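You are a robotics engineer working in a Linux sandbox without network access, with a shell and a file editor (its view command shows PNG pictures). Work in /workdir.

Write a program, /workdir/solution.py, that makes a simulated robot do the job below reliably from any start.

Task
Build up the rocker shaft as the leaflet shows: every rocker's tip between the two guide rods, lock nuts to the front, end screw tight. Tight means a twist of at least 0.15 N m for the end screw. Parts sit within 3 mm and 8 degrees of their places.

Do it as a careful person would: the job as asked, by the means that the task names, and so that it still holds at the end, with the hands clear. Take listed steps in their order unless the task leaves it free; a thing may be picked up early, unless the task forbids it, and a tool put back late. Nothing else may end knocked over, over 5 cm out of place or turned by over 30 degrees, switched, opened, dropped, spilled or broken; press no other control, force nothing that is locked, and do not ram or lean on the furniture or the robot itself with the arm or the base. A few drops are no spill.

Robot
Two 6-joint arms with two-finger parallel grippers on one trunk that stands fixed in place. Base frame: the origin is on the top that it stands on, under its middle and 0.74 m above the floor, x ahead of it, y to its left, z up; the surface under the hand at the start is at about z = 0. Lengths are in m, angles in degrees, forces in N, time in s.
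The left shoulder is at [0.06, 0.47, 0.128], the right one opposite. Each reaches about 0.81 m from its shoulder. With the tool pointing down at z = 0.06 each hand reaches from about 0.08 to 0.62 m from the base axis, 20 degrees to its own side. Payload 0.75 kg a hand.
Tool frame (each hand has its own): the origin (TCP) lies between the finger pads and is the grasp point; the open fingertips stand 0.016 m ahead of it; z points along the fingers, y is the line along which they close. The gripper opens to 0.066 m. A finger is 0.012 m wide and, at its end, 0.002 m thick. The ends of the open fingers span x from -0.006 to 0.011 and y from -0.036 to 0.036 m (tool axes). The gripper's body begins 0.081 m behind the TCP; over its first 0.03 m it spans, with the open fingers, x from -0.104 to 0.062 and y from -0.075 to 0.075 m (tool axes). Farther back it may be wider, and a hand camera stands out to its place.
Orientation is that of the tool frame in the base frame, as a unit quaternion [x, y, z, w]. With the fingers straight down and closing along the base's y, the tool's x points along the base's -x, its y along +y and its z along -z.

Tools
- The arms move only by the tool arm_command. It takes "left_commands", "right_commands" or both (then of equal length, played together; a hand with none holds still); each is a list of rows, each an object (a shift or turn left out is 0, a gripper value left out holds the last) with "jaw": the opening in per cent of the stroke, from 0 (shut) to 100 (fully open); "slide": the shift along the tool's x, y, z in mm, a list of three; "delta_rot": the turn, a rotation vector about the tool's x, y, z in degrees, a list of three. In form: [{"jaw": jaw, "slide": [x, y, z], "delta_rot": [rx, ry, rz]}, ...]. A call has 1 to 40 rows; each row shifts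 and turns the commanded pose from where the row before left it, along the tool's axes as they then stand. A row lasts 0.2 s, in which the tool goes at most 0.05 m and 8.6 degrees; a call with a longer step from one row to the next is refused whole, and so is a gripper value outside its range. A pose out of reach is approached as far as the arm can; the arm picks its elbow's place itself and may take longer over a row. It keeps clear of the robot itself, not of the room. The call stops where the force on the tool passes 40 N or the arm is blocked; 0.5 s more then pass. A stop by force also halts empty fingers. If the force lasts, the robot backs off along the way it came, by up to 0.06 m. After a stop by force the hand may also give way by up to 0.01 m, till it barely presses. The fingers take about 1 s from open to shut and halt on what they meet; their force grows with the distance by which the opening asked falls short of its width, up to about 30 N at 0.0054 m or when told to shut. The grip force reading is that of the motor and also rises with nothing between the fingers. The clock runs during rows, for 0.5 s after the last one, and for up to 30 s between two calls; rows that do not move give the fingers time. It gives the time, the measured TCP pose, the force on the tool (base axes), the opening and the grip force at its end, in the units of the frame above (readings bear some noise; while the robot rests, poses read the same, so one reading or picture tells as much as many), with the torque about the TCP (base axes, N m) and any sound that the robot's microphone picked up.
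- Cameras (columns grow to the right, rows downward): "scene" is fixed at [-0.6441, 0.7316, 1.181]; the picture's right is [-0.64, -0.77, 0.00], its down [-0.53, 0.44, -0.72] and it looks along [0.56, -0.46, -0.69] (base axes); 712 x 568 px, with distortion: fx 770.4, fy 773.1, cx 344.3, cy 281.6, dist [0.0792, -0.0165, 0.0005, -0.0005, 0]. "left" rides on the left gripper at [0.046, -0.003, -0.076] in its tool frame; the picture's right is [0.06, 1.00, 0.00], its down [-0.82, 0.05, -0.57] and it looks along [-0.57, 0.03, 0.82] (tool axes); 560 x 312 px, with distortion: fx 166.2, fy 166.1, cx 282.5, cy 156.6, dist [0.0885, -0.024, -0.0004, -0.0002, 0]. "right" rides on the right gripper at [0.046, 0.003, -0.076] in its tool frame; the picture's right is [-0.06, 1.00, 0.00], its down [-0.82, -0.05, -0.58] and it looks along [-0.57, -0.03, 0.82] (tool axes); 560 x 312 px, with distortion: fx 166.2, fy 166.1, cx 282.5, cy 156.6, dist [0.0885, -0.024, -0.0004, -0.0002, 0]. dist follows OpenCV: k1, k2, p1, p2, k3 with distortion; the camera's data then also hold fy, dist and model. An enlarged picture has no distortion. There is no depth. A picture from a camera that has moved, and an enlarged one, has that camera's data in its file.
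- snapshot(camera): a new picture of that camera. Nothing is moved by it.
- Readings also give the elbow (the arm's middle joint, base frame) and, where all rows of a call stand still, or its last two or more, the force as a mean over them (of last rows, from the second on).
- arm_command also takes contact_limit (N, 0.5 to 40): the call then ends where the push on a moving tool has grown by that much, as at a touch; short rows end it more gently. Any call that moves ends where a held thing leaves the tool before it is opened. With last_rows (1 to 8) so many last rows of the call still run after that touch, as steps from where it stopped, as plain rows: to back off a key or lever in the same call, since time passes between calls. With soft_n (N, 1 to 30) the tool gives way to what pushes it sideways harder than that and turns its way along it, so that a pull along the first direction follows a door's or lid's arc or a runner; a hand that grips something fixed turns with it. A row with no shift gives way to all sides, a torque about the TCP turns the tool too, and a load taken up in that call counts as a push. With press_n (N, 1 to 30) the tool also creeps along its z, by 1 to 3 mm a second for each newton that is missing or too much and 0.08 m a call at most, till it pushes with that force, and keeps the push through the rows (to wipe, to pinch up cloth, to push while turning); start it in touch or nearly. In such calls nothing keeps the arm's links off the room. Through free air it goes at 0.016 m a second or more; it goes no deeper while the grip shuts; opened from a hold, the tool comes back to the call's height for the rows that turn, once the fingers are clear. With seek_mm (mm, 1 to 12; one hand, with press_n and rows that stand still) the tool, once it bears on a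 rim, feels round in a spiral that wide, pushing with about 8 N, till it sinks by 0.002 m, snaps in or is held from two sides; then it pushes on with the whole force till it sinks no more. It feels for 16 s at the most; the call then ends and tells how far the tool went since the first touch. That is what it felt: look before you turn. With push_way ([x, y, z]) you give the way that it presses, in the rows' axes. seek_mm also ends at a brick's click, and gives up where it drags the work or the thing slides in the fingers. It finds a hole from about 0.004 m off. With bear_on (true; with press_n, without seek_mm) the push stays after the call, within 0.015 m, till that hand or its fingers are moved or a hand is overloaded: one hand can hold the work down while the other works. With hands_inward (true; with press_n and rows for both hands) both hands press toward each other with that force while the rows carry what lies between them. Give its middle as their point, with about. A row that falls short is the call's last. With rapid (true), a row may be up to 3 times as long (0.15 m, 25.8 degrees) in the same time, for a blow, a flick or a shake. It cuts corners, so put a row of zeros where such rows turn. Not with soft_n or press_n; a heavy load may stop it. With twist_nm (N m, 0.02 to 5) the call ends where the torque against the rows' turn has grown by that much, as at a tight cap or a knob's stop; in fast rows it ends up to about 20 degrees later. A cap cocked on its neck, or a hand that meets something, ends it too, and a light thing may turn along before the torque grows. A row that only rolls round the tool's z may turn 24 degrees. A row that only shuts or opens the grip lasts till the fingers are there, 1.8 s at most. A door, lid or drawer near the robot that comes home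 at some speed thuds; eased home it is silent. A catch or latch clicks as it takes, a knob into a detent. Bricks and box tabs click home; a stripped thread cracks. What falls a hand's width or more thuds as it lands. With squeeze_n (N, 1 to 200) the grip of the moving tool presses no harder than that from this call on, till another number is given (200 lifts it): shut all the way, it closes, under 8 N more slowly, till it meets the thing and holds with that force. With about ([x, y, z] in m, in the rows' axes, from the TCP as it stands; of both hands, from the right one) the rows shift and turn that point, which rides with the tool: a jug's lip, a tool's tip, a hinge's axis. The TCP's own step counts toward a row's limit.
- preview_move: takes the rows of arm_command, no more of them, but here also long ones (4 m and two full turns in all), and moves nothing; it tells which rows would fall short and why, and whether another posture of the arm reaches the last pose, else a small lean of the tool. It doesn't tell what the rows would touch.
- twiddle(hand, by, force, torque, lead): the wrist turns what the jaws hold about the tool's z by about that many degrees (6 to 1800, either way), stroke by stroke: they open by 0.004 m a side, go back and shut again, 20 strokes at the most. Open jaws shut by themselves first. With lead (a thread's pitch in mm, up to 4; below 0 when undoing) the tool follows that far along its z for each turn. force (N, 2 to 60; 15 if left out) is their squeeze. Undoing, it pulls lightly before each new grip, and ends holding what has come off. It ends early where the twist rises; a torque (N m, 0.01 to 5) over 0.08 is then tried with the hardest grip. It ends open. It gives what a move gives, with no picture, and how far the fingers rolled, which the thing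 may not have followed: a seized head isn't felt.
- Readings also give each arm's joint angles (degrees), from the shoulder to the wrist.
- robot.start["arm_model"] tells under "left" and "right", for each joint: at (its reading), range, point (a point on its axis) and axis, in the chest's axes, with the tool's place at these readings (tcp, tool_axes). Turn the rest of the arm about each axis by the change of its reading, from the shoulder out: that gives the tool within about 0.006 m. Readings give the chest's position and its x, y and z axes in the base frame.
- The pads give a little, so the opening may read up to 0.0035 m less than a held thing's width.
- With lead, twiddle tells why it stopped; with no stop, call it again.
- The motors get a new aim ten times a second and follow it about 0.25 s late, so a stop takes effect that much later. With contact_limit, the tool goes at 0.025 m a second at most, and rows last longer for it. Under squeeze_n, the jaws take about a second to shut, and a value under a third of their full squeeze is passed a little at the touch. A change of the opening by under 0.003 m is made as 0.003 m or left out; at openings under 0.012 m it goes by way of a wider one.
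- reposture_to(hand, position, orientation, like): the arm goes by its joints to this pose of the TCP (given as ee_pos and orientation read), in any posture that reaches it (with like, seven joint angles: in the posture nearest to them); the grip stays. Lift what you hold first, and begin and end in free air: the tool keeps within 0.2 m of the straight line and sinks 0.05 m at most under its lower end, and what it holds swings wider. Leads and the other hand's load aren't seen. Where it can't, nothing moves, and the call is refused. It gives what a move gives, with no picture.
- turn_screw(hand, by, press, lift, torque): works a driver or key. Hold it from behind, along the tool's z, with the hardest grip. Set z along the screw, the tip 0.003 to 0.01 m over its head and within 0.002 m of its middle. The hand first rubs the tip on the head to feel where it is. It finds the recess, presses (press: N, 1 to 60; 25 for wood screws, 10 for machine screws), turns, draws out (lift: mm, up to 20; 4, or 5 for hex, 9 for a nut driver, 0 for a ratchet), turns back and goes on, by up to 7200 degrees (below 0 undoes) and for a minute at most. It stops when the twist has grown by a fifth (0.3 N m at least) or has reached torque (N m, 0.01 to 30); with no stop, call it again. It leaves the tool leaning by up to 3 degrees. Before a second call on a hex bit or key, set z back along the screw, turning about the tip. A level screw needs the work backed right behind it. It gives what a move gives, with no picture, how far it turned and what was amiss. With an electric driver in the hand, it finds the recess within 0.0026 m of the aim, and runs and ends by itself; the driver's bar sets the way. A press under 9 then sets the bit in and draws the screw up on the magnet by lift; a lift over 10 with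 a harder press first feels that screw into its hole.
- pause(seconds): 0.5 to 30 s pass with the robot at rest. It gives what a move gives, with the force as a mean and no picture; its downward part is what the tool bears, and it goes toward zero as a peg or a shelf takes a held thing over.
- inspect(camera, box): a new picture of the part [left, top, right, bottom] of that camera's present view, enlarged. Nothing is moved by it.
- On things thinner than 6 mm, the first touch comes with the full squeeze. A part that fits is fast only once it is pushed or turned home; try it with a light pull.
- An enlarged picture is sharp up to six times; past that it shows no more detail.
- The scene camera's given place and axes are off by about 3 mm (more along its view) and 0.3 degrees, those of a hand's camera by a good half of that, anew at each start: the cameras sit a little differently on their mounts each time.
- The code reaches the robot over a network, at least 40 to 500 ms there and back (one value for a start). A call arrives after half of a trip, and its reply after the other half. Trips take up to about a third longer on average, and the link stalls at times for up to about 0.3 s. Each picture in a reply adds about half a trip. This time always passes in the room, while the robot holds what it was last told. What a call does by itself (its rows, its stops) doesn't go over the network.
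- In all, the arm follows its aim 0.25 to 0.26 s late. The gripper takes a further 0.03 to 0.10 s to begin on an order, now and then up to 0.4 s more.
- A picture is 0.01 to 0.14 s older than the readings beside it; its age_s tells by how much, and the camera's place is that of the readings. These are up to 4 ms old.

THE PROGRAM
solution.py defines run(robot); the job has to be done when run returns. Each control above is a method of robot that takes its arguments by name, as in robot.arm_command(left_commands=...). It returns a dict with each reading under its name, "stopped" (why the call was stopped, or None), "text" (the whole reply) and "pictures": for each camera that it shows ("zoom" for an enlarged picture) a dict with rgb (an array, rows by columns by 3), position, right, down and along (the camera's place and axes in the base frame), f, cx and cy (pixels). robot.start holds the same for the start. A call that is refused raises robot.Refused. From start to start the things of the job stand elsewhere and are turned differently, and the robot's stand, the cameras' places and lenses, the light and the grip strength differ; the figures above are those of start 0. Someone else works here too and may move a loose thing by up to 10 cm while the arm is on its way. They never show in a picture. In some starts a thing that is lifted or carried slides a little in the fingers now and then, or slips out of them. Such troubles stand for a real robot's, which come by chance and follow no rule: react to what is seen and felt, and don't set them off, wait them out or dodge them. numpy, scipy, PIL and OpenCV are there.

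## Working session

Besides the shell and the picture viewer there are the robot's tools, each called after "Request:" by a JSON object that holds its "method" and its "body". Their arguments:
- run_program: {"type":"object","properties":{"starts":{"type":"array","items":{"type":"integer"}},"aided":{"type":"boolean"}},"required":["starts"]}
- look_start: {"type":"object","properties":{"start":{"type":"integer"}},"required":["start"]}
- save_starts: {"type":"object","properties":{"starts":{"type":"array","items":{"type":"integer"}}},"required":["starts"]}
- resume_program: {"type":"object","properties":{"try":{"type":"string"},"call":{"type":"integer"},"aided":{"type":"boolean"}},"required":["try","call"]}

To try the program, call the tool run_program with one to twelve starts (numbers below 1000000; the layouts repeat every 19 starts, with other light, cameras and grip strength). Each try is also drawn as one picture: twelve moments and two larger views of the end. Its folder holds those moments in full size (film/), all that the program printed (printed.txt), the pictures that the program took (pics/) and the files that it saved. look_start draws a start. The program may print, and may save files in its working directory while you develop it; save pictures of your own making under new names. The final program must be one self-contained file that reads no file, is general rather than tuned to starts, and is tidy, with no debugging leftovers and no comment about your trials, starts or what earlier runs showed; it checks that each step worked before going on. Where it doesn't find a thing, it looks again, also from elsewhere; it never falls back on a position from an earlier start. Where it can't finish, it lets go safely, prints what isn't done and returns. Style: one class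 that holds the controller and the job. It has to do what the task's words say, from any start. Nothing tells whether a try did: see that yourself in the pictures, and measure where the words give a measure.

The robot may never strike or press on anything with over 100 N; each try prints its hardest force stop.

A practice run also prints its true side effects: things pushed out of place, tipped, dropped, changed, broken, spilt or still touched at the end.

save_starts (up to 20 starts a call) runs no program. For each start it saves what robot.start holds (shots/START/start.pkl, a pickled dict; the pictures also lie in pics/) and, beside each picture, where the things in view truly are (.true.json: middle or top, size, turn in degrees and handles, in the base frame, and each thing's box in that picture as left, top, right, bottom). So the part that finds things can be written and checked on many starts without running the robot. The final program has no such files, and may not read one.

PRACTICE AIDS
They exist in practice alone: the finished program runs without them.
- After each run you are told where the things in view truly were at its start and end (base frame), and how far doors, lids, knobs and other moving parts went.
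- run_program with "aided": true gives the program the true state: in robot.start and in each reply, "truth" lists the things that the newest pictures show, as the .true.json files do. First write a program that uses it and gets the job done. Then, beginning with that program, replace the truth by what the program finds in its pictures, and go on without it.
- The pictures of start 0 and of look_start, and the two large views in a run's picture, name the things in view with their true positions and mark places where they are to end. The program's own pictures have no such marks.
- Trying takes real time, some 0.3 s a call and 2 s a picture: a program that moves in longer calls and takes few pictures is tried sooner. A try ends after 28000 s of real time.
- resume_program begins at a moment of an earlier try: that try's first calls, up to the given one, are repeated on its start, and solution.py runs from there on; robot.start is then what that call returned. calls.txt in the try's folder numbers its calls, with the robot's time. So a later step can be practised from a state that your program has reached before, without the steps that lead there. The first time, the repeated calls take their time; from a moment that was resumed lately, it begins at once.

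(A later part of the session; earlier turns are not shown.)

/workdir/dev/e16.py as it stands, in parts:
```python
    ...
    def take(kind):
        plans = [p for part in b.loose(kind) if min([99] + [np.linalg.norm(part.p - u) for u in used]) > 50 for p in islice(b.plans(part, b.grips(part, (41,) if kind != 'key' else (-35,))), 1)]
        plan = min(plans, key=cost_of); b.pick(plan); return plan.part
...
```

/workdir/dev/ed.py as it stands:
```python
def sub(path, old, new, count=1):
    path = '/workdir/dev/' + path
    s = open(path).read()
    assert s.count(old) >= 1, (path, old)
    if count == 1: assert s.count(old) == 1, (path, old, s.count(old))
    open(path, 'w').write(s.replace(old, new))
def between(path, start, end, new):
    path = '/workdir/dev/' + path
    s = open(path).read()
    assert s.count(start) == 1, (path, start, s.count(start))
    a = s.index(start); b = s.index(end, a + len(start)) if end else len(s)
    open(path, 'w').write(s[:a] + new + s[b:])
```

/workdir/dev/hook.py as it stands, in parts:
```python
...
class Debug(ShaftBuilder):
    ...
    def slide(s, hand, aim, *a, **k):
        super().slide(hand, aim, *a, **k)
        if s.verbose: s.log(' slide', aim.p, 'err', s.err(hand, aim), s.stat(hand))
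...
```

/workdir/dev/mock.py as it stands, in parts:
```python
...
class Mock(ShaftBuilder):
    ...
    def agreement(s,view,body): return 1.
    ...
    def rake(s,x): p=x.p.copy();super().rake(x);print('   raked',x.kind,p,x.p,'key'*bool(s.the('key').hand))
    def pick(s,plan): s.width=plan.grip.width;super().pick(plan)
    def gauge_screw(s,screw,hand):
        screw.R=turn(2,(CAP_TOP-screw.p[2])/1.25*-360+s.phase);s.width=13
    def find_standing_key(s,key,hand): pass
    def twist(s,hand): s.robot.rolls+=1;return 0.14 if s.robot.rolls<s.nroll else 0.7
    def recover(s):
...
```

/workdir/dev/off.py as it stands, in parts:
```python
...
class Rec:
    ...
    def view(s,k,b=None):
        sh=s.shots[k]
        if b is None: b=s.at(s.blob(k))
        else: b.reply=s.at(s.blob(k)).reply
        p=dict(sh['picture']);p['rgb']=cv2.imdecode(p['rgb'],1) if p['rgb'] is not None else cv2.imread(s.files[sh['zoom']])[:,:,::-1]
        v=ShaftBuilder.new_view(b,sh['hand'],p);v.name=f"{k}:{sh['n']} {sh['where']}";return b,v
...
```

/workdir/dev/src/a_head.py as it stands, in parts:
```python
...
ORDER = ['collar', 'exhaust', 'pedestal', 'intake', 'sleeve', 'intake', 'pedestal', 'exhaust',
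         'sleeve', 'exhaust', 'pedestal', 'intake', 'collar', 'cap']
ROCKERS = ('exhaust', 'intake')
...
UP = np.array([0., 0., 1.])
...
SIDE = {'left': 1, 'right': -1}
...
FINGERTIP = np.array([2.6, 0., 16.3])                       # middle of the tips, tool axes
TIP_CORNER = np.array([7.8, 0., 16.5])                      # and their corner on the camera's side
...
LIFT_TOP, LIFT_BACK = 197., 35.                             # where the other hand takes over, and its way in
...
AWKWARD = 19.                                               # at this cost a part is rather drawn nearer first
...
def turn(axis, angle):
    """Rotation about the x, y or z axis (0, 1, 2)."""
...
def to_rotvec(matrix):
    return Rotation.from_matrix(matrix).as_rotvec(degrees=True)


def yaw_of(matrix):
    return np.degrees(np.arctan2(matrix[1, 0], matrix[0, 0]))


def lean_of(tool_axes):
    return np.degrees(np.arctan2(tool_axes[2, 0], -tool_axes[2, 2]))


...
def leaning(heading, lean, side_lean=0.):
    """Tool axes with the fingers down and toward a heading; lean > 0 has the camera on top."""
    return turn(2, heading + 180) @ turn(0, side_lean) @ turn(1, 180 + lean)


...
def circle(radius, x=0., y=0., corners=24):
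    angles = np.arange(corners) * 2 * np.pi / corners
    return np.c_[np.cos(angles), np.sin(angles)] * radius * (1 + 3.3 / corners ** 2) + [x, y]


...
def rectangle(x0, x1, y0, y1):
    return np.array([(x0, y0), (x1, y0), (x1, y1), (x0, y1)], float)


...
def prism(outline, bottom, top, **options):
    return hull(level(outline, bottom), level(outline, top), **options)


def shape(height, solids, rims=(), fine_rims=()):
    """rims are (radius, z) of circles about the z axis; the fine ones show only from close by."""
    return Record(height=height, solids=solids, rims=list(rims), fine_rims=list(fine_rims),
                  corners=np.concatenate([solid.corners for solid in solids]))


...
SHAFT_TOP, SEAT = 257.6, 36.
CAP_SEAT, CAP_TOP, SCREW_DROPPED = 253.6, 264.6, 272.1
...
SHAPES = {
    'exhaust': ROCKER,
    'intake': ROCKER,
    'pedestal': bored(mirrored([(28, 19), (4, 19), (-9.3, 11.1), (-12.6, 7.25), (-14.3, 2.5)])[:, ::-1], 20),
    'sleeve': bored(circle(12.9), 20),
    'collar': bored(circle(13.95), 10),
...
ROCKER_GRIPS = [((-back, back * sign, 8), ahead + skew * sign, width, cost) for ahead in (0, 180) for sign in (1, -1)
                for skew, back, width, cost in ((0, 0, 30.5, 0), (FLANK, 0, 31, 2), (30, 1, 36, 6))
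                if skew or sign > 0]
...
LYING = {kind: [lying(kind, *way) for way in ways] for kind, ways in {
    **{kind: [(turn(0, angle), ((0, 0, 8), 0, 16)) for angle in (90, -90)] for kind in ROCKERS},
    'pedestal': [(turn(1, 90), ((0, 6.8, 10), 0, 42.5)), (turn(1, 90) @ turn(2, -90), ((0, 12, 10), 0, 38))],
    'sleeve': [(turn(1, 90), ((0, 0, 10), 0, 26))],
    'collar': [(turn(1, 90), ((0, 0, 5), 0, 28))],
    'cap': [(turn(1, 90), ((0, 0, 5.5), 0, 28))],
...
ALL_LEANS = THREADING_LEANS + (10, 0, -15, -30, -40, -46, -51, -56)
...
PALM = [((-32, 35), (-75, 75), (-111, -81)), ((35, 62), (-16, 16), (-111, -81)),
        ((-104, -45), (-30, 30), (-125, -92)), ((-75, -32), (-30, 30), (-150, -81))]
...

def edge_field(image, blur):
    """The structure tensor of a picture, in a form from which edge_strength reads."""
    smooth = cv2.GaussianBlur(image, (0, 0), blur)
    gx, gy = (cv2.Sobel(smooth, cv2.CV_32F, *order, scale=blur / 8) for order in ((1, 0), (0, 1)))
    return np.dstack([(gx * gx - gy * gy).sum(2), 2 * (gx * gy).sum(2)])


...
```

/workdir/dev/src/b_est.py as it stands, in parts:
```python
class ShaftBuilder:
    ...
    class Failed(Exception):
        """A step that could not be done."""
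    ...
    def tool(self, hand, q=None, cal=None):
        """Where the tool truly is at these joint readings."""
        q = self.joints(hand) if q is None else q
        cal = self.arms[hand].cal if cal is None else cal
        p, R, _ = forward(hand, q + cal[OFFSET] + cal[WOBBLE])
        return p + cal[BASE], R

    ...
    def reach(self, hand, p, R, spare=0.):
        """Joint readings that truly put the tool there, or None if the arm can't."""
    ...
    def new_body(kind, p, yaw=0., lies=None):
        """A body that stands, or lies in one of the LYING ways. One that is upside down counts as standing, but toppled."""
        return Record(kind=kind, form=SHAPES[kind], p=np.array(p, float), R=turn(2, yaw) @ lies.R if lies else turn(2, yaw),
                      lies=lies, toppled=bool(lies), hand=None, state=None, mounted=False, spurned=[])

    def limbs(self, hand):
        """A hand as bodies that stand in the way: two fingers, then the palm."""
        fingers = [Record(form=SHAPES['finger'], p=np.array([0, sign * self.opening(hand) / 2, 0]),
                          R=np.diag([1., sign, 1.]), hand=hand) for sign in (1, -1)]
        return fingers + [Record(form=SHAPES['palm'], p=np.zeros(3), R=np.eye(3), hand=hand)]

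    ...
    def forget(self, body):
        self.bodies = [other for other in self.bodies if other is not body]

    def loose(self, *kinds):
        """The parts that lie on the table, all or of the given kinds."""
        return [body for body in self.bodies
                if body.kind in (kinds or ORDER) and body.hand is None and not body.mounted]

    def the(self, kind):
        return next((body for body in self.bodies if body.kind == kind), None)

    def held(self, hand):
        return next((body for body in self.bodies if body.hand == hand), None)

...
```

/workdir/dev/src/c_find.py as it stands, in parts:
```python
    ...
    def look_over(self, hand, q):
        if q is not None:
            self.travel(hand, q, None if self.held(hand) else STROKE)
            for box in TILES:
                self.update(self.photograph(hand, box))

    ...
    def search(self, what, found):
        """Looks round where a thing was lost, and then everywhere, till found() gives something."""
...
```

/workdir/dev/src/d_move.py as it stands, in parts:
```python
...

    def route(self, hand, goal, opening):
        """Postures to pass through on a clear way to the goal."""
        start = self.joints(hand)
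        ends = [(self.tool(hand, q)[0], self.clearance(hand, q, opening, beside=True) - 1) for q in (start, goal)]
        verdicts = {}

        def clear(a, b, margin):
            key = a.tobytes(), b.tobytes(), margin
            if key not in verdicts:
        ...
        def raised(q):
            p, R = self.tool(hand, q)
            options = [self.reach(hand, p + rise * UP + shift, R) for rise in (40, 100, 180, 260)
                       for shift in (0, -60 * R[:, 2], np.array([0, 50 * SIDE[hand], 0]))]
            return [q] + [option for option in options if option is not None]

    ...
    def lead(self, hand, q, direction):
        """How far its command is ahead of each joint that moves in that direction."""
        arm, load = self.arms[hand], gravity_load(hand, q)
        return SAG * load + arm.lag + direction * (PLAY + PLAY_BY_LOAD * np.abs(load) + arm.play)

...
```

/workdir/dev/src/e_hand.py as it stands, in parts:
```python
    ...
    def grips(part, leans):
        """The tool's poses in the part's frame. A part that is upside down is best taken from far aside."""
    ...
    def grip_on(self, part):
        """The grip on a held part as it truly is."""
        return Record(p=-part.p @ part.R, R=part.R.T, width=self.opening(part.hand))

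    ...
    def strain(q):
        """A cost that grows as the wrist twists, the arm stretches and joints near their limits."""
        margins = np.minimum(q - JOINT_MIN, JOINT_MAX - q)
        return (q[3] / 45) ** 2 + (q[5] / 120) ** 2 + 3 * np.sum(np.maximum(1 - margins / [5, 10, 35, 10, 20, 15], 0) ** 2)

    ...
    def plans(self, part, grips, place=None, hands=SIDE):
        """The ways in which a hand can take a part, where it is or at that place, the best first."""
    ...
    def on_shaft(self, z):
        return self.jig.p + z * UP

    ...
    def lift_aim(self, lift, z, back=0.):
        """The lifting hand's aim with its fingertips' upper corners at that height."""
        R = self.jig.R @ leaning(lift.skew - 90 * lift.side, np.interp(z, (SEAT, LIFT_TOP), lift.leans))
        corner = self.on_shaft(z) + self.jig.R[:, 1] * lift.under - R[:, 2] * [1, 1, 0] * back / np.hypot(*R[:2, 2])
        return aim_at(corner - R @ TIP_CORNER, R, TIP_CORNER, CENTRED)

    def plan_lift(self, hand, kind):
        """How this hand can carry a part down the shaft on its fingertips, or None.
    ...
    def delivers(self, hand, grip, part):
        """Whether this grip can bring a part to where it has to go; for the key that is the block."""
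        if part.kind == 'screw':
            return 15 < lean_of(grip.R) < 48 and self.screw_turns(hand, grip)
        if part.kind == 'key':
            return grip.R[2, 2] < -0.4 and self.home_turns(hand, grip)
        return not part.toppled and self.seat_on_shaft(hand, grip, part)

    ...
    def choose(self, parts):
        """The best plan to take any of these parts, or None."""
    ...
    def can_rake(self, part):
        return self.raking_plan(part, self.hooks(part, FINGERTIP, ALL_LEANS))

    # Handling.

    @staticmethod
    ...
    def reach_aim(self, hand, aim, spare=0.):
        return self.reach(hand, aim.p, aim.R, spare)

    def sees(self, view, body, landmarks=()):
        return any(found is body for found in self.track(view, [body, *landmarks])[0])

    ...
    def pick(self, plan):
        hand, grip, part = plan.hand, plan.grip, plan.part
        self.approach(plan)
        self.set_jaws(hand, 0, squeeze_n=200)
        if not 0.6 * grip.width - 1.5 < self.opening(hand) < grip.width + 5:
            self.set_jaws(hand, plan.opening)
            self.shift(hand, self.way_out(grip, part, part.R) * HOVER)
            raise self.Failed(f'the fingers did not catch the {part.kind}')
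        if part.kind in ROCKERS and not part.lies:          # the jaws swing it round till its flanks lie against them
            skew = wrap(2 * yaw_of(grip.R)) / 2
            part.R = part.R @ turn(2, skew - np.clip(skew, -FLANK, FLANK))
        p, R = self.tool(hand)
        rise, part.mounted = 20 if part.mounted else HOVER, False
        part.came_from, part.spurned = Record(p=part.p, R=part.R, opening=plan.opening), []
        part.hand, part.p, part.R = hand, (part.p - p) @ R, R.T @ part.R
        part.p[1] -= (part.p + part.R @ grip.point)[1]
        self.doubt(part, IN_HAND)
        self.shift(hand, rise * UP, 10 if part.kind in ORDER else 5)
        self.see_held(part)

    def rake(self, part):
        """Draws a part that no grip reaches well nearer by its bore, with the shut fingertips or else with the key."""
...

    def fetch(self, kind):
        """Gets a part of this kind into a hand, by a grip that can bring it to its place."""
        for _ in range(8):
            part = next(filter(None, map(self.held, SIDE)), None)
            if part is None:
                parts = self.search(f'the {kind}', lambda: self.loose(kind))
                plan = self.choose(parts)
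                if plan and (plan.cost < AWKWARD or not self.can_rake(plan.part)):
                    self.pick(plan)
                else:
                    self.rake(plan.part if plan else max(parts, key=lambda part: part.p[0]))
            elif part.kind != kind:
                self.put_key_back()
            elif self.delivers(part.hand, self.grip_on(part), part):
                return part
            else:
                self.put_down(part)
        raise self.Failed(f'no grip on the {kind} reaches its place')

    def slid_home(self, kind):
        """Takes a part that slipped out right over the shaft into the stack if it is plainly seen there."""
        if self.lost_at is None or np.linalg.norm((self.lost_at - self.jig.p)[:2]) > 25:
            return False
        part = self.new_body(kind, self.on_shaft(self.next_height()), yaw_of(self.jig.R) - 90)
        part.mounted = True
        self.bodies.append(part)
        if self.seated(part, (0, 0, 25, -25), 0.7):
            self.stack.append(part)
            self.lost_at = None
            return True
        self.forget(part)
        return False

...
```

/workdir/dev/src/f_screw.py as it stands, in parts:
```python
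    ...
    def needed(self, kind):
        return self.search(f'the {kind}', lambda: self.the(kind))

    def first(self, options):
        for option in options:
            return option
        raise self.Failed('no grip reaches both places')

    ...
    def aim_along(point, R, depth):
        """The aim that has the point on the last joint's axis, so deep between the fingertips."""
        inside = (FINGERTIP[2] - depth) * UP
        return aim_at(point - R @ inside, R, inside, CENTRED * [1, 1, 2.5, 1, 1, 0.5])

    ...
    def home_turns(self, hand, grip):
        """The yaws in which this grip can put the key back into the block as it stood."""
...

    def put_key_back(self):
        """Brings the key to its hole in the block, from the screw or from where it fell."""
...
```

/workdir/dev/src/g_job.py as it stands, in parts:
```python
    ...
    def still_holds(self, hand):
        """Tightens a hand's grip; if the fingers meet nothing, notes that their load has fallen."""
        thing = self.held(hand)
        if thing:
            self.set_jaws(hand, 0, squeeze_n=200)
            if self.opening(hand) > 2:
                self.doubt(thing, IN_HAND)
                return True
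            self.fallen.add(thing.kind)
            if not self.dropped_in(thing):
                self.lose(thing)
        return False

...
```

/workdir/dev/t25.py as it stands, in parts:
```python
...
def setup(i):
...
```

```bash
cd /workdir/dev; grep -c MISHAP /tmp/m1.txt; grep -E "==|raked" /tmp/m1.txt | tr '\n' ' ' | cut -c1-400; cat t25.py | head -40; cat > kb.py <<'E'
from t25 import *
def prep(i):
    b=setup(i)
    for x in b.loose(): b.forget(x)
    z=SEAT
    for kind in ORDER:
        x=b.new_body(kind,b.on_shaft(CAP_SEAT if kind=='cap' else z),yaw_of(b.jig.R)-90);x.mounted=True;z+=x.form.height;b.bodies.append(x);b.stack.append(x)
    s=b.the('screw');s.p=b.on_shaft(CAP_TOP);s.mounted=True
    k=b.the('key');k.p=b.on_shaft(CAP_TOP+3);k.mounted=True
    return b,k
if __name__=='__main__':
  for i in map(int,sys.argv[1:]):
    b,k=prep(i);line=''
    for yaw in range(0,180,5):
        k.R=turn(2,yaw);best=-1
        for plan in b.plans(k,b.grips(k,range(0,-56,-5))):
            best=max(best,len(b.home_turns(plan.hand,plan.grip)))
            if best>2: break
        line+='-' if best<0 else str(best) if best<3 else '.'
    print('%2d'%i,line,b.jig.p[:2].round(),b.the('block').p[:2].round(),round(yaw_of(b.key_home)),flush=True)
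E
(python3 kb.py 0 1 2 3 4 5 6 7 8 > /tmp/k1.txt 2>&1 &); python3 kb.py 9 10 11 12 13 14 15 16 17 18 > /tmp/k2.txt 2>&1; sleep 5; cat /tmp/k1.txt /tmp/k2.txt
```

```text
7
== 0 == 2 == 3    raked intake [ 52.37 114.07   0.  ] [117.37 226.65   0.  ]  == 4    raked exhaust [ 19.58 253.06   0.  ] [149.58 253.06   0.  ]  == 5    raked intake [78.2  96.03  0.  ] [190.79 161.03   0.  ]  == 6 == 7 == 8 == 9 
# planner test on all layouts, from the true places
from off import *
J=json.load(open('jigs.json'))
def truth_all(i):
    out={}
    for cam in ('scene','left','right'):
        for t in json.load(open(f'/workdir/shots/{i}/pics/000_{cam}.true.json'))['things']: out[(t['name'],tuple(t['centre']))]=t
    return list(out.values())
def setup(i):
    b=builder(i);T=truth_all(i);b.find_leaflet()
    j=J[str(i)] if isinstance(J,dict) else J[i];j=np.array(j,float);xy=j[:2]*(1000 if abs(j[0])<1 else 1)
    b.jig=b.new_body('jig',(*xy,0),j[2]);b.jig.mounted=True;b.bodies.append(b.jig)
    for k,c,y in true_parts(T): b.bodies.append(b.new_body(k,c,y))
    d={t['name']:t for t in T}
    if 'hex key' in d: yaw=d['hex key']['yaw'];p=np.r_[np.array(d['hex key']['centre'][:2])*1000,0]
    else: yaw=d['end screw']['yaw'];p=np.r_[np.array(d['end screw']['centre'][:2])*1000,0]+turn(2,yaw)@[0,70,0]
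    k=b.new_body('block',p,yaw);b.bodies+=[k,b.new_body('screw',p+k.R@IN_BLOCK['screw'],yaw),b.new_body('key',p+IN_BLOCK['key'],yaw)];b.key_home=k.R
    return b
if __name__=='__main__':
  for i in map(int,sys.argv[1:]):
    b=setup(i);print('==',i,b.jig.p[:2],b.missing(),end=' ');t0=time.time()
    for kind in ORDER:
        if not b.loose(kind): b.bodies.append(b.new_body(kind,(300,200*(1 if kind in ROCKERS else -1)*b.jig.R[0,0],0),yaw_of(b.jig.R)-90))
        b.lifts={h:b.plan_lift(h,kind) for h in SIDE}
        try:
            p=b.choose(kind);x=p.part;d=b.direct_plan(x,x.p,x.R);L=b.lifts[OTHER[p.hand]]
            print(f"{kind[:3]}:{p.hand[0]}{p.cost:.0f}{'' if d else '*'}{'D' if p.grip.width==48 else ''}"+(f"({L.bottom-b.next_height():.0f})" if L and b.next_height()<164 and L.bottom-b.next_height()>19 else ''),end=' ')
        except b.Failed as e:
            print(kind,'FAIL',[h for h in SIDE if b.lifts[h]],[x.p[:2] for x in b.loose(kind)],end=' ');x=b.loose(kind)[0]
        x.mounted=True;x.p=b.on_shaft(b.next_height());x.R=b.jig.R@turn(2,-90);b.stack.append(x)
    print(round(time.time()-t0),flush=True)
 0 .................................... [148.   4.] [ 329. -328.] -78
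 1 .................................... [204.  58.] [ 337. -307.] -112
 2 .................................... [252.   6.] [ 265. -379.] -124
 3 .................................... [200.  54.] [ 314. -271.] -79
 4 .................................... [200.   6.] [ 284. -360.] -90
 5 .................................... [202.   8.] [ 145. -345.] -109
 6 .................................... [206.  60.] [ 173. -277.] -60
 7 .................................... [246.   4.] [ 327. -332.] -95
 8 .................................... [202.  56.] [ 149. -307.] -115
 9 .................................... [254.   0.] [ 331. -330.] -61
10 ...............22222................ [208.  64.] [ 147. -323.] -115
11 .................................... [152.  60.] [ 289. -270.] -79
12 .................................... [198.  56.] [ 214. -316.] -64
13 .................................... [152.  -2.] [172. 329.] 83
14 .................................... [202.  56.] [ 154. -276.] -67
15 .................................... [202.  56.] [ 229. -303.] -85
16 .................................... [252.   6.] [ 355. -361.] -68
17 .................................... [200.  54.] [ 261. -300.] -76
18 .................................... [152.   8.] [ 221. -354.] -115
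```

```bash
cd /workdir/dev; head -n 22 /tmp/m1.txt | cut -c1-170; python3 - <<'E'
from ed import *
between('src/f_screw.py','''        key = self.needed('key')
        if key.lies:
            key = self.fetch('key')
        elif key.mounted:''','''        hand, block = key.hand''','''        key = self.needed('key')
        if key.mounted:
            plans = list(self.plans(key, self.grips(key, range(0, -56, -5))))
            self.pick(self.first(plan for least in (3, 1, 0) for plan in plans
                                 if len(self.home_turns(plan.hand, plan.grip)) >= least))
        if not key.hand and not key.lies:
            return
        key = self.fetch('key')
''')
E
sed -n '/def put_key_back/,/def key_in_block/p' src/f_screw.py
```

```text
== 0
   MISHAP ('mount', (10,), 9) the exhaust is out of reach ['mount', 'fetch', 'rake', 'rake']
Trying again: the exhaust is out of reach
   MISHAP ('mount', (10,), 9) the exhaust is out of reach ['mount', 'fetch', 'rake', 'rake']
Trying again: the exhaust is out of reach
   MISHAP ('mount', (10,), 9) the exhaust is out of reach ['mount', 'fetch', 'rake', 'rake']
Trying again: the exhaust is out of reach
   MISHAP ('mount', (10,), 9) the exhaust is out of reach ['mount', 'fetch', 'rake', 'rake']
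Trying again: the exhaust is out of reach
   MISHAP ('mount', (10,), 9) the exhaust is out of reach ['mount', 'fetch', 'rake', 'rake']
Trying again: the exhaust is out of reach
   MISHAP ('mount', (10,), 9) the exhaust is out of reach ['mount', 'fetch', 'rake', 'rake']
Trying again: the exhaust is out of reach
   MISHAP ('mount', (10,), 9) the exhaust is out of reach ['mount', 'fetch', 'rake', 'rake']
Stopped: the exhaust is out of reach. Not done: part 10 (exhaust), the check of part 10, part 11 (pedestal), the check of part 11, part 12 (intake), the check of part 12,
   t 564 calls 222 pics 106 get_bearings:49/1 mount:505/9 check_seat:4/0 clear_hands:7/0
== 2
The rocker shaft is built up and its end screw is tight.
   t 1149 calls 478 pics 172 get_bearings:48/1 mount:712/16 check_seat:6/0 set_screw:41/1 run_screw_down:131/0 set_key:43/1 tighten:96/1 put_key_back:67/1 clear_hands:6/0
   added sleeve
== 3
   raked intake [ 52.37 114.07   0.  ] [117.37 226.65   0.  ] 
    def put_key_back(self):
        """Brings the key to its hole in the block, from the screw or from where it fell."""
        key = self.needed('key')
        if key.mounted:
            plans = list(self.plans(key, self.grips(key, range(0, -56, -5))))
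            self.pick(self.first(plan for least in (3, 1, 0) for plan in plans
                                 if len(self.home_turns(plan.hand, plan.grip)) >= least))
        if not key.hand and not key.lies:
            return
        key = self.fetch('key')
        hand, block = key.hand, self.needed('block')
        self.insert(key, block, turn(2, self.first(self.home_turns(hand, self.grip_on(key)))), 30)
        self.leave_standing(key, block.p + IN_BLOCK['key'], 36)
        self.shift(hand, -HOVER * self.tool(hand)[1][:, 2], 6)
        if not self.sees(self.close_up(hand, key), key, [block]):
            self.fallen.add('key')
            self.lose(key)
            raise self.Failed('the key is not in the block')

    def key_in_block(self):
```

```bash
cd /workdir/dev; python3 - <<'E'
from ed import *
sub('src/a_head.py',"(30, 1, 36, 6))","(30, 1, 36, 6), (45, 2, 46, 24))")
E
python3 - <<'E'
from t25 import *
for i in range(19):
    b=setup(i);b.lifts={h:b.plan_lift(h,'exhaust') for h in SIDE};out=[]
    for x in b.loose():
        if x.p[0]>140: continue
        others=[y for y in b.loose() if y is not x];keep=b.bodies
        b.bodies=[y for y in b.bodies if not any(y is o for o in others)]
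        p=next(b.plans(x,b.grips(x,ALL_LEANS)),None)
        if not p or p.cost>13:
            rk=b.can_rake(x)
            out.append(f"{x.kind[:3]}{x.p[:2].round()}y{yaw_of(x.R):.0f} grip {p and (round(p.cost),p.grip.width,round(lean_of(p.grip.R)))} rake {rk and round(rk.cost)}")
        b.bodies=keep
    if out: print(i,' | '.join(out),flush=True)
E
```

```text
0 exh[ 27. 167.]y-78 grip (36, 46, -51) rake 3
1 col[105.   4.]y-87 grip (13, 28, -46) rake 8
3 int[ 52. 114.]y-84 grip (22, 36, -51) rake 3
4 exh[ 20. 253.]y-86 grip (36, 46, -56) rake 3
5 exh[ 51. 213.]y-88 grip (15, 36, -40) rake 2 | int[78. 96.]y-73 grip (28, 46, 36) rake 2
11 exh[-18. 193.]y-99 grip (37, 46, -51) rake 9
13 ped[-81.  80.]y119 grip None rake None
15 int[84. 76.]y-77 grip (20, 36, -46) rake 4
18 exh[ 23. 172.]y-57 grip (14, 36, -46) rake 3 | ped[-19. -85.]y-81 grip None rake 13
```

```bash
cd /workdir/dev; python3 - <<'E'
from t25 import *
b=setup(0);b.lifts={h:b.plan_lift(h,'exhaust') for h in SIDE}
for x in b.loose(*ROCKERS): print(x.kind,x.p[:2].round(),round(yaw_of(x.R)))
x=min(b.loose('exhaust'),key=lambda x:x.p[0]);keep=b.bodies
for o in b.loose('intake'):
    b.bodies=[y for y in keep if y.kind not in ROCKERS or y is x or y is o]
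    hooks=b.hooks(x,FINGERTIP,ALL_LEANS);pl=list(islice(b.plans(x,hooks),8));rk=b.can_rake(x)
    print(o.p[:2].round(),[(round(p.cost,1),round(lean_of(p.grip.R))) for p in pl],rk and (rk.cost,rk.way))
E
```

```text
exhaust [ 27. 167.] -78
intake [ 96. 203.] -89
intake [165. 149.] -89
exhaust [150. 266.] -91
exhaust [207. 296.] -98
intake [279.  36.] -67
[ 96. 203.] [(np.float64(3.2), 36), (np.float64(3.3), 36), (np.float64(3.5), 36), (np.float64(3.6), 41), (np.float64(3.6), 36), (np.float64(3.8), 41), (np.float64(4.0), 41), (np.float64(4.1), 36)] None
[165. 149.] [(np.float64(3.2), 36), (np.float64(3.3), 36), (np.float64(3.5), 36), (np.float64(3.6), 41), (np.float64(3.6), 36), (np.float64(3.8), 41), (np.float64(4.0), 41), (np.float64(4.1), 36)] (np.float64(3.177250599584357), array([112.58,  65.  ,   0.  ]))
[279.  36.] [(np.float64(3.2), 36), (np.float64(3.3), 36), (np.float64(3.5), 36), (np.float64(3.6), 41), (np.float64(3.6), 36), (np.float64(3.8), 41), (np.float64(4.0), 41), (np.float64(4.1), 36)] (np.float64(3.177250599584357), array([130.,   0.,   0.]))
```

```bash
cd /workdir/dev; python3 - <<'E'
from ed import *
sub('src/e_hand.py','''    # Handling.
''','''    def clearing_plan(self, part):
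        """A plan to take away a neighbour that keeps a part from being drawn nearer, or None."""
        everything = self.bodies
        for other in self.loose():
            if other is not part and np.linalg.norm(other.p - part.p) < 130:
                self.forget(other)
                helps, self.bodies = self.can_rake(part), everything
                plan = helps and self.choose([other])
                if plan and plan.cost < AWKWARD:
                    return plan
        return None

    # Handling.
''')
between('src/e_hand.py','''    def fetch(self, kind):''','''    def slid_home(''','''    def take_or_rake(self, parts):
        """Takes one of these parts up, or else makes one easier to take."""
        plan = self.choose(parts)
        part = plan.part if plan else max(parts, key=lambda part: part.p[0])
        if not plan or plan.cost >= AWKWARD:
            plan = None if self.can_rake(part) else self.clearing_plan(part) or plan
        if plan:
            self.pick(plan)
        else:
            self.rake(part)

    def put_away(self, thing):
        if thing.kind == 'key':
            self.put_key_back()
        else:
            self.put_down(thing)

    def fetch(self, kind):
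        """Gets a part of this kind into a hand, by a grip that can bring it to its place."""
        for _ in range(10):
            part = next(filter(None, map(self.held, SIDE)), None)
            if part is None:
                self.take_or_rake(self.search(f'the {kind}', lambda: self.loose(kind)))
            elif part.kind != kind:
                self.put_away(part)
            elif self.delivers(part.hand, self.grip_on(part), part):
                return part
            else:
                self.put_down(part)
        raise self.Failed(f'no grip on the {kind} reaches its place')

''')
sub('src/g_job.py','''            thing = self.held(hand)
            if thing:
                self.put_key_back() if thing.kind == 'key' else self.put_down(thing)
''','''            if self.held(hand):
                self.put_away(self.held(hand))
''')
sub('mock.py',"    def pick(s,plan): s.width=plan.grip.width;super().pick(plan)","""    def pick(s,plan):
        s.width=plan.grip.width
        if plan.cost>14: print('   pick',plan.part.kind,plan.part.p[:2].round(),round(plan.cost),plan.grip.width)
        super().pick(plan)
    def put_down(s,x): p=x.came_from.p;super().put_down(x);print('   staged',x.kind,p[:2].round(),x.p[:2].round())""")
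E
(python3 mock.py 0 4 5 > /tmp/m1.txt 2>&1 &) ; python3 mock.py 10 11 13 > /tmp/m2.txt 2>&1; sleep 5; cut -c1-120 /tmp/m1.txt /tmp/m2.txt | tail -n 60
```

```text
== 0
   staged intake [ 96. 203.] [245. 175.]
   raked exhaust [ 26.73 167.08   0.  ] [156.73 167.08   0.  ] 
   staged pedestal [  -8. -153.] [ 345. -175.]
The rocker shaft is built up and its end screw is tight.
   t 1190 calls 485 pics 181 get_bearings:49/1 mount:775/17 check_seat:6/0 set_screw:38/1 run_screw_down:131/0 set_key:6
== 4
   staged exhaust [325. 260.] [295. 175.]
   raked exhaust [ 19.58 253.06   0.  ] [149.58 253.06   0.  ] 
The rocker shaft is built up and its end screw is tight.
   t 1164 calls 475 pics 175 get_bearings:53/1 mount:753/17 check_seat:6/0 set_screw:39/1 run_screw_down:132/0 set_key:4
== 5
   raked exhaust [ 50.79 213.03   0.  ] [176.36 179.38   0.  ] 
   staged pedestal [ 100. -199.] [ 295. -175.]
   raked intake [78.2  96.03  0.  ] [190.79 161.03   0.  ] 
The rocker shaft is built up and its end screw is tight.
   t 1185 calls 482 pics 179 get_bearings:48/1 mount:769/15 check_seat:6/0 set_screw:41/1 run_screw_down:132/0 set_key:4
== 10
   staged exhaust [170. 356.] [270. 225.]
   staged pedestal [ 121. -131.] [ 295. -100.]
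The rocker shaft is built up and its end screw is tight.
   t 1172 calls 476 pics 179 get_bearings:49/1 mount:746/16 check_seat:6/0 set_screw:41/1 run_screw_down:131/0 set_key:6
== 11
   staged exhaust [203. 363.] [245. 225.]
   staged exhaust [ 60. 278.] [245. 225.]
   staged sleeve [  -2. -115.] [ 270. -100.]
   raked exhaust [-18.07 192.77   0.  ] [ 94.51 257.77   0.  ] 
   staged pedestal [  92. -152.] [ 270. -100.]
   pick key [152.  60.] 16 22.6
The rocker shaft is built up and its end screw is tight.
   t 1271 calls 500 pics 193 get_bearings:49/1 mount:865/20 check_seat:6/0 set_screw:43/1 run_screw_down:131/0 set_key:5
   added collar
== 13
   staged exhaust [ 139. -307.] [ 295. -175.]
   staged exhaust [  47. -303.] [ 295. -175.]
   raked pedestal [-80.75  79.91   0.  ] [ 31.83 144.91   0.  ] key
   staged pedestal [ 32. 145.] [295. 175.]
The rocker shaft is built up and its end screw is tight.
   t 1321 calls 535 pics 198 get_bearings:53/1 mount:875/18 check_seat:6/0 set_screw:39/1 run_screw_down:137/0 set_key:5
```

```bash
cd /workdir/dev; cat mk.sh; awk 'length>120{print FILENAME":"FNR": "$0}' src/*.py
```

```text
#!/bin/bash
# mk.sh EXPERIMENT.py -> debug build ; mk.sh (no arg) -> final build
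cd /workdir
if [ -z "$1" ]; then cat dev/src/*.py > solution.py; else cat dev/src/*.py dev/hook.py "$@" > solution.py; fi
python3 -c "import ast;ast.parse(open('solution.py').read())" && echo built
src/a_head.py:29: BELIEVABLE = 3.                                             # standard deviations by which one picture may correct an arm
src/a_head.py:274:                   grips=[(R @ point - 4 * UP, heading + ahead, width, 0) for point, heading, width in grips for ahead in (0, 180)])
src/a_head.py:298: SHAPES['palm'] = shape(0, [*(prism(rectangle(*x, *y), *z) for x, y, z in PALM), prism(circle(45, corners=8), -240, -111)])
src/a_head.py:391:     return np.select([red < -0.3, (red > 0.3) & (red > yellow + 0.15), yellow > 0.33, light < -0.3, red + yellow > 0.07],
src/b_est.py:87:         """A body that stands, or lies in one of the LYING ways. One that is upside down counts as standing, but toppled."""
src/b_est.py:88:         return Record(kind=kind, form=SHAPES[kind], p=np.array(p, float), R=turn(2, yaw) @ lies.R if lies else turn(2, yaw),
src/c_find.py:70:         """The best match for a thing that has its origin at height z and its top within the radius of the pixel's place."""
src/c_find.py:242:         rings = Record(pixels=view.size / 2 + np.r_[circle(9), circle(4, corners=16)] / pixel, normals=normals, pixel=pixel)
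src/c_find.py:254:         yaws = [yaw_of(self.jig.R)] if self.jig else [a + b for a in (0, 15, -15, 30, -30, 45) for b in (0, 180, 90, 270)]
src/c_find.py:354:                 self.look_over(hand, self.reach(hand, np.array([x, SIDE[hand] * y, 330.]), leaning(-SIDE[hand] * 90, 22)))
src/d_move.py:14:                     nearest[close] = np.minimum(nearest[close], np.where(boxed[close] > 0, np.maximum(planar, boxed[close]), planar))
src/d_move.py:39:         return int(np.ceil(4 * max(max(np.linalg.norm(b[0] - a[0]) / shift, np.linalg.norm(to_rotvec(b[1] @ a[1].T)) / angle, 0.01)
src/d_move.py:69:         ways = [[start, a, *via, b, goal] for a, b in product(raised(start), raised(goal)) for via in [[]] + [[q] for q in high]]
src/d_move.py:125:             first, last = (np.where(direction, end + self.lead(hand, end, direction), commands[-1]) for end in (q, goal))
src/e_hand.py:41:         return (q[3] / 45) ** 2 + (q[5] / 120) ** 2 + 3 * np.sum(np.maximum(1 - margins / [5, 10, 35, 10, 20, 15], 0) ** 2)
src/e_hand.py:107:             places = [(LIFT_TOP, LIFT_BACK), *product(np.linspace(LIFT_TOP, lift.bottom, 7), [0]), (lift.bottom, LIFT_BACK)]
src/e_hand.py:426:         self.slide(hand, self.lift_aim(lift, self.tool(hand)[0][2] + (self.tool(hand)[1] @ TIP_CORNER)[2], LIFT_BACK), 6)
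src/e_hand.py:510:             seen = self.sees(view, part, [self.jig]) and abs(part.p[2] - seat) < 3 and self.agreement(view, part) > least
src/f_screw.py:69:         return self.first(plan for count, plan in sorted(choices, key=lambda choice: choice[1].cost - choice[0]) if count)
src/f_screw.py:113:         """The free hand that stands most upright over a point, and its axes, with the point so deep between the tips."""
src/f_screw.py:117:             postures = [self.reach(hand, point + rise * UP - R[:, 2] * (FINGERTIP[2] - depth), R, 1.5) for rise in (-6, 30)]
src/f_screw.py:119:                 options.append((lean ** 2 / 60 + self.strain(postures[0]), hand, R @ turn(2, SIDE[hand] * postures[0][5])))
```

```bash
cd /workdir/dev; python3 - <<'E'
from ed import *
A,B,C,D,E_,F=('src/'+n+'.py' for n in('a_head','b_est','c_find','d_move','e_hand','f_screw'))
sub(A,"# standard deviations by which one picture may correct an arm","# standard deviations that a picture may correct an arm")
sub(A,'''                  grips=[(R @ point - 4 * UP, heading + ahead, width, 0) for point, heading, width in grips for ahead in (0, 180)])''',
'''                  grips=[(R @ point - 4 * UP, heading + ahead, width, 0)
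                         for point, heading, width in grips for ahead in (0, 180)])''')
sub(A,'''SHAPES['palm'] = shape(0, [*(prism(rectangle(*x, *y), *z) for x, y, z in PALM), prism(circle(45, corners=8), -240, -111)])''',
'''SHAPES['palm'] = shape(0, [prism(rectangle(*x, *y), *z) for x, y, z in PALM]
                       + [prism(circle(45, corners=8), -240, -111)])''')
between(A,'''    return np.select([red < -0.3''','''

def edge_field''','''    tests = {'green': red < -0.3, 'red': (red > 0.3) & (red > yellow + 0.15), 'yellow': yellow > 0.33,
             'dark': light < -0.3, 'grey': red + yellow > 0.07}
    return np.select(list(tests.values()), list(tests), '')
''')
between(B,'''        """A body that stands, or lies''','''    def limbs''','''        """A body that stands, or lies in one of the LYING ways. One that is upside down stands, but is toppled."""
        R = turn(2, yaw) @ lies.R if lies else turn(2, yaw)
        return Record(kind=kind, form=SHAPES[kind], p=np.array(p, float), R=R, lies=lies, toppled=bool(lies),
                      hand=None, state=None, mounted=False, spurned=[])

''')
sub(C,'''"""The best match for a thing that has its origin at height z and its top within the radius of the pixel's place."""''',
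'''"""The best match for a thing with its origin at height z and its top within the radius of a pixel's place."""''')
sub(C,'''        rings = Record(pixels=view.size / 2 + np.r_[circle(9), circle(4, corners=16)] / pixel, normals=normals, pixel=pixel)''',
'''        outline = np.r_[circle(9), circle(4, corners=16)]
        rings = Record(pixels=view.size / 2 + outline / pixel, normals=normals, pixel=pixel)''')
sub(C,'''        yaws = [yaw_of(self.jig.R)] if self.jig else [a + b for a in (0, 15, -15, 30, -30, 45) for b in (0, 180, 90, 270)]
        for yaw in yaws:''','''        yaws = [skew + square for skew in (0, 15, -15, 30, -30, 45) for square in (0, 180, 90, 270)]
        for yaw in [yaw_of(self.jig.R)] if self.jig else yaws:''')
sub(C,'''                self.look_over(hand, self.reach(hand, np.array([x, SIDE[hand] * y, 330.]), leaning(-SIDE[hand] * 90, 22)))''',
'''                p = np.array([x, SIDE[hand] * y, 330.])
                self.look_over(hand, self.reach(hand, p, leaning(-SIDE[hand] * 90, 22)))''')
sub(D,'''                    nearest[close] = np.minimum(nearest[close], np.where(boxed[close] > 0, np.maximum(planar, boxed[close]), planar))''',
'''                    apart = np.where(boxed[close] > 0, np.maximum(planar, boxed[close]), planar)
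                    nearest[close] = np.minimum(nearest[close], apart)''')
between(D,'''        return int(np.ceil(4 * max(max(''','''    def route''','''        shares = [max(np.linalg.norm(b[0] - a[0]) / shift, np.linalg.norm(to_rotvec(b[1] @ a[1].T)) / angle)
                  for a, b in zip(poses, poses[1:])]
        return int(np.ceil(4 * max(*shares, 0.01)))

''')
sub(D,'''        ways = [[start, a, *via, b, goal] for a, b in product(raised(start), raised(goal)) for via in [[]] + [[q] for q in high]]''',
'''        ways = [[start, a, *via, b, goal] for a, b in product(raised(start), raised(goal))
                for via in [[]] + [[q] for q in high]]''')
sub(D,'''            first, last = (np.where(direction, end + self.lead(hand, end, direction), commands[-1]) for end in (q, goal))''',
'''            first, last = (np.where(direction, end + self.lead(hand, end, direction), commands[-1])
                           for end in (q, goal))''')
sub(E_,'''        return (q[3] / 45) ** 2 + (q[5] / 120) ** 2 + 3 * np.sum(np.maximum(1 - margins / [5, 10, 35, 10, 20, 15], 0) ** 2)''',
'''        nearness = np.maximum(1 - margins / [5, 10, 35, 10, 20, 15], 0)
        return (q[3] / 45) ** 2 + (q[5] / 120) ** 2 + 3 * np.sum(nearness ** 2)''')
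sub(E_,'''            places = [(LIFT_TOP, LIFT_BACK), *product(np.linspace(LIFT_TOP, lift.bottom, 7), [0]), (lift.bottom, LIFT_BACK)]''',
'''            descent = [(z, 0) for z in np.linspace(LIFT_TOP, lift.bottom, 7)]
            places = [(LIFT_TOP, LIFT_BACK), *descent, (lift.bottom, LIFT_BACK)]''')
sub(E_,'''        self.slide(hand, self.lift_aim(lift, self.tool(hand)[0][2] + (self.tool(hand)[1] @ TIP_CORNER)[2], LIFT_BACK), 6)''',
'''        p, R = self.tool(hand)
        self.slide(hand, self.lift_aim(lift, (p + R @ TIP_CORNER)[2], LIFT_BACK), 6)''')
sub(E_,'''            seen = self.sees(view, part, [self.jig]) and abs(part.p[2] - seat) < 3 and self.agreement(view, part) > least
''','''            seen = self.sees(view, part, [self.jig]) and abs(part.p[2] - seat) < 3
            seen = seen and self.agreement(view, part) > least
''')
sub(F,'''        return self.first(plan for count, plan in sorted(choices, key=lambda choice: choice[1].cost - choice[0]) if count)''',
'''        choices.sort(key=lambda choice: choice[1].cost - choice[0])
        return self.first(plan for count, plan in choices if count)''')
sub(F,'''"""The free hand that stands most upright over a point, and its axes, with the point so deep between the tips."""''',
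'''"""The free hand that stands most upright with a point so deep between its fingertips, and its axes."""''')
sub(F,'''            postures = [self.reach(hand, point + rise * UP - R[:, 2] * (FINGERTIP[2] - depth), R, 1.5) for rise in (-6, 30)]''',
'''            postures = [self.reach_aim(hand, self.aim_along(point + rise * UP, R, depth), 1.5) for rise in (-6, 30)]''')
sub(F,'''                options.append((lean ** 2 / 60 + self.strain(postures[0]), hand, R @ turn(2, SIDE[hand] * postures[0][5])))''',
'''                unrolled = R @ turn(2, SIDE[hand] * postures[0][5])
                options.append((lean ** 2 / 60 + self.strain(postures[0]), hand, unrolled))''')
E
awk 'length>120{print FILENAME":"FNR": "$0}' src/*.py; cat e15.py; python3 mock.py 10 | cut -c1-150; ./mk.sh dev/e15.py
```

```text
def main(b):
    b.build()
== 10
   staged exhaust [170. 356.] [270. 225.]
   staged pedestal [ 121. -131.] [ 295. -100.]
The rocker shaft is built up and its end screw is tight.
   t 1156 calls 469 pics 179 get_bearings:49/1 mount:746/16 check_seat:6/0 set_screw:41/1 run_screw_down:131/0 set_key:46/1 tighten:75/0 put_key_back:
built
```

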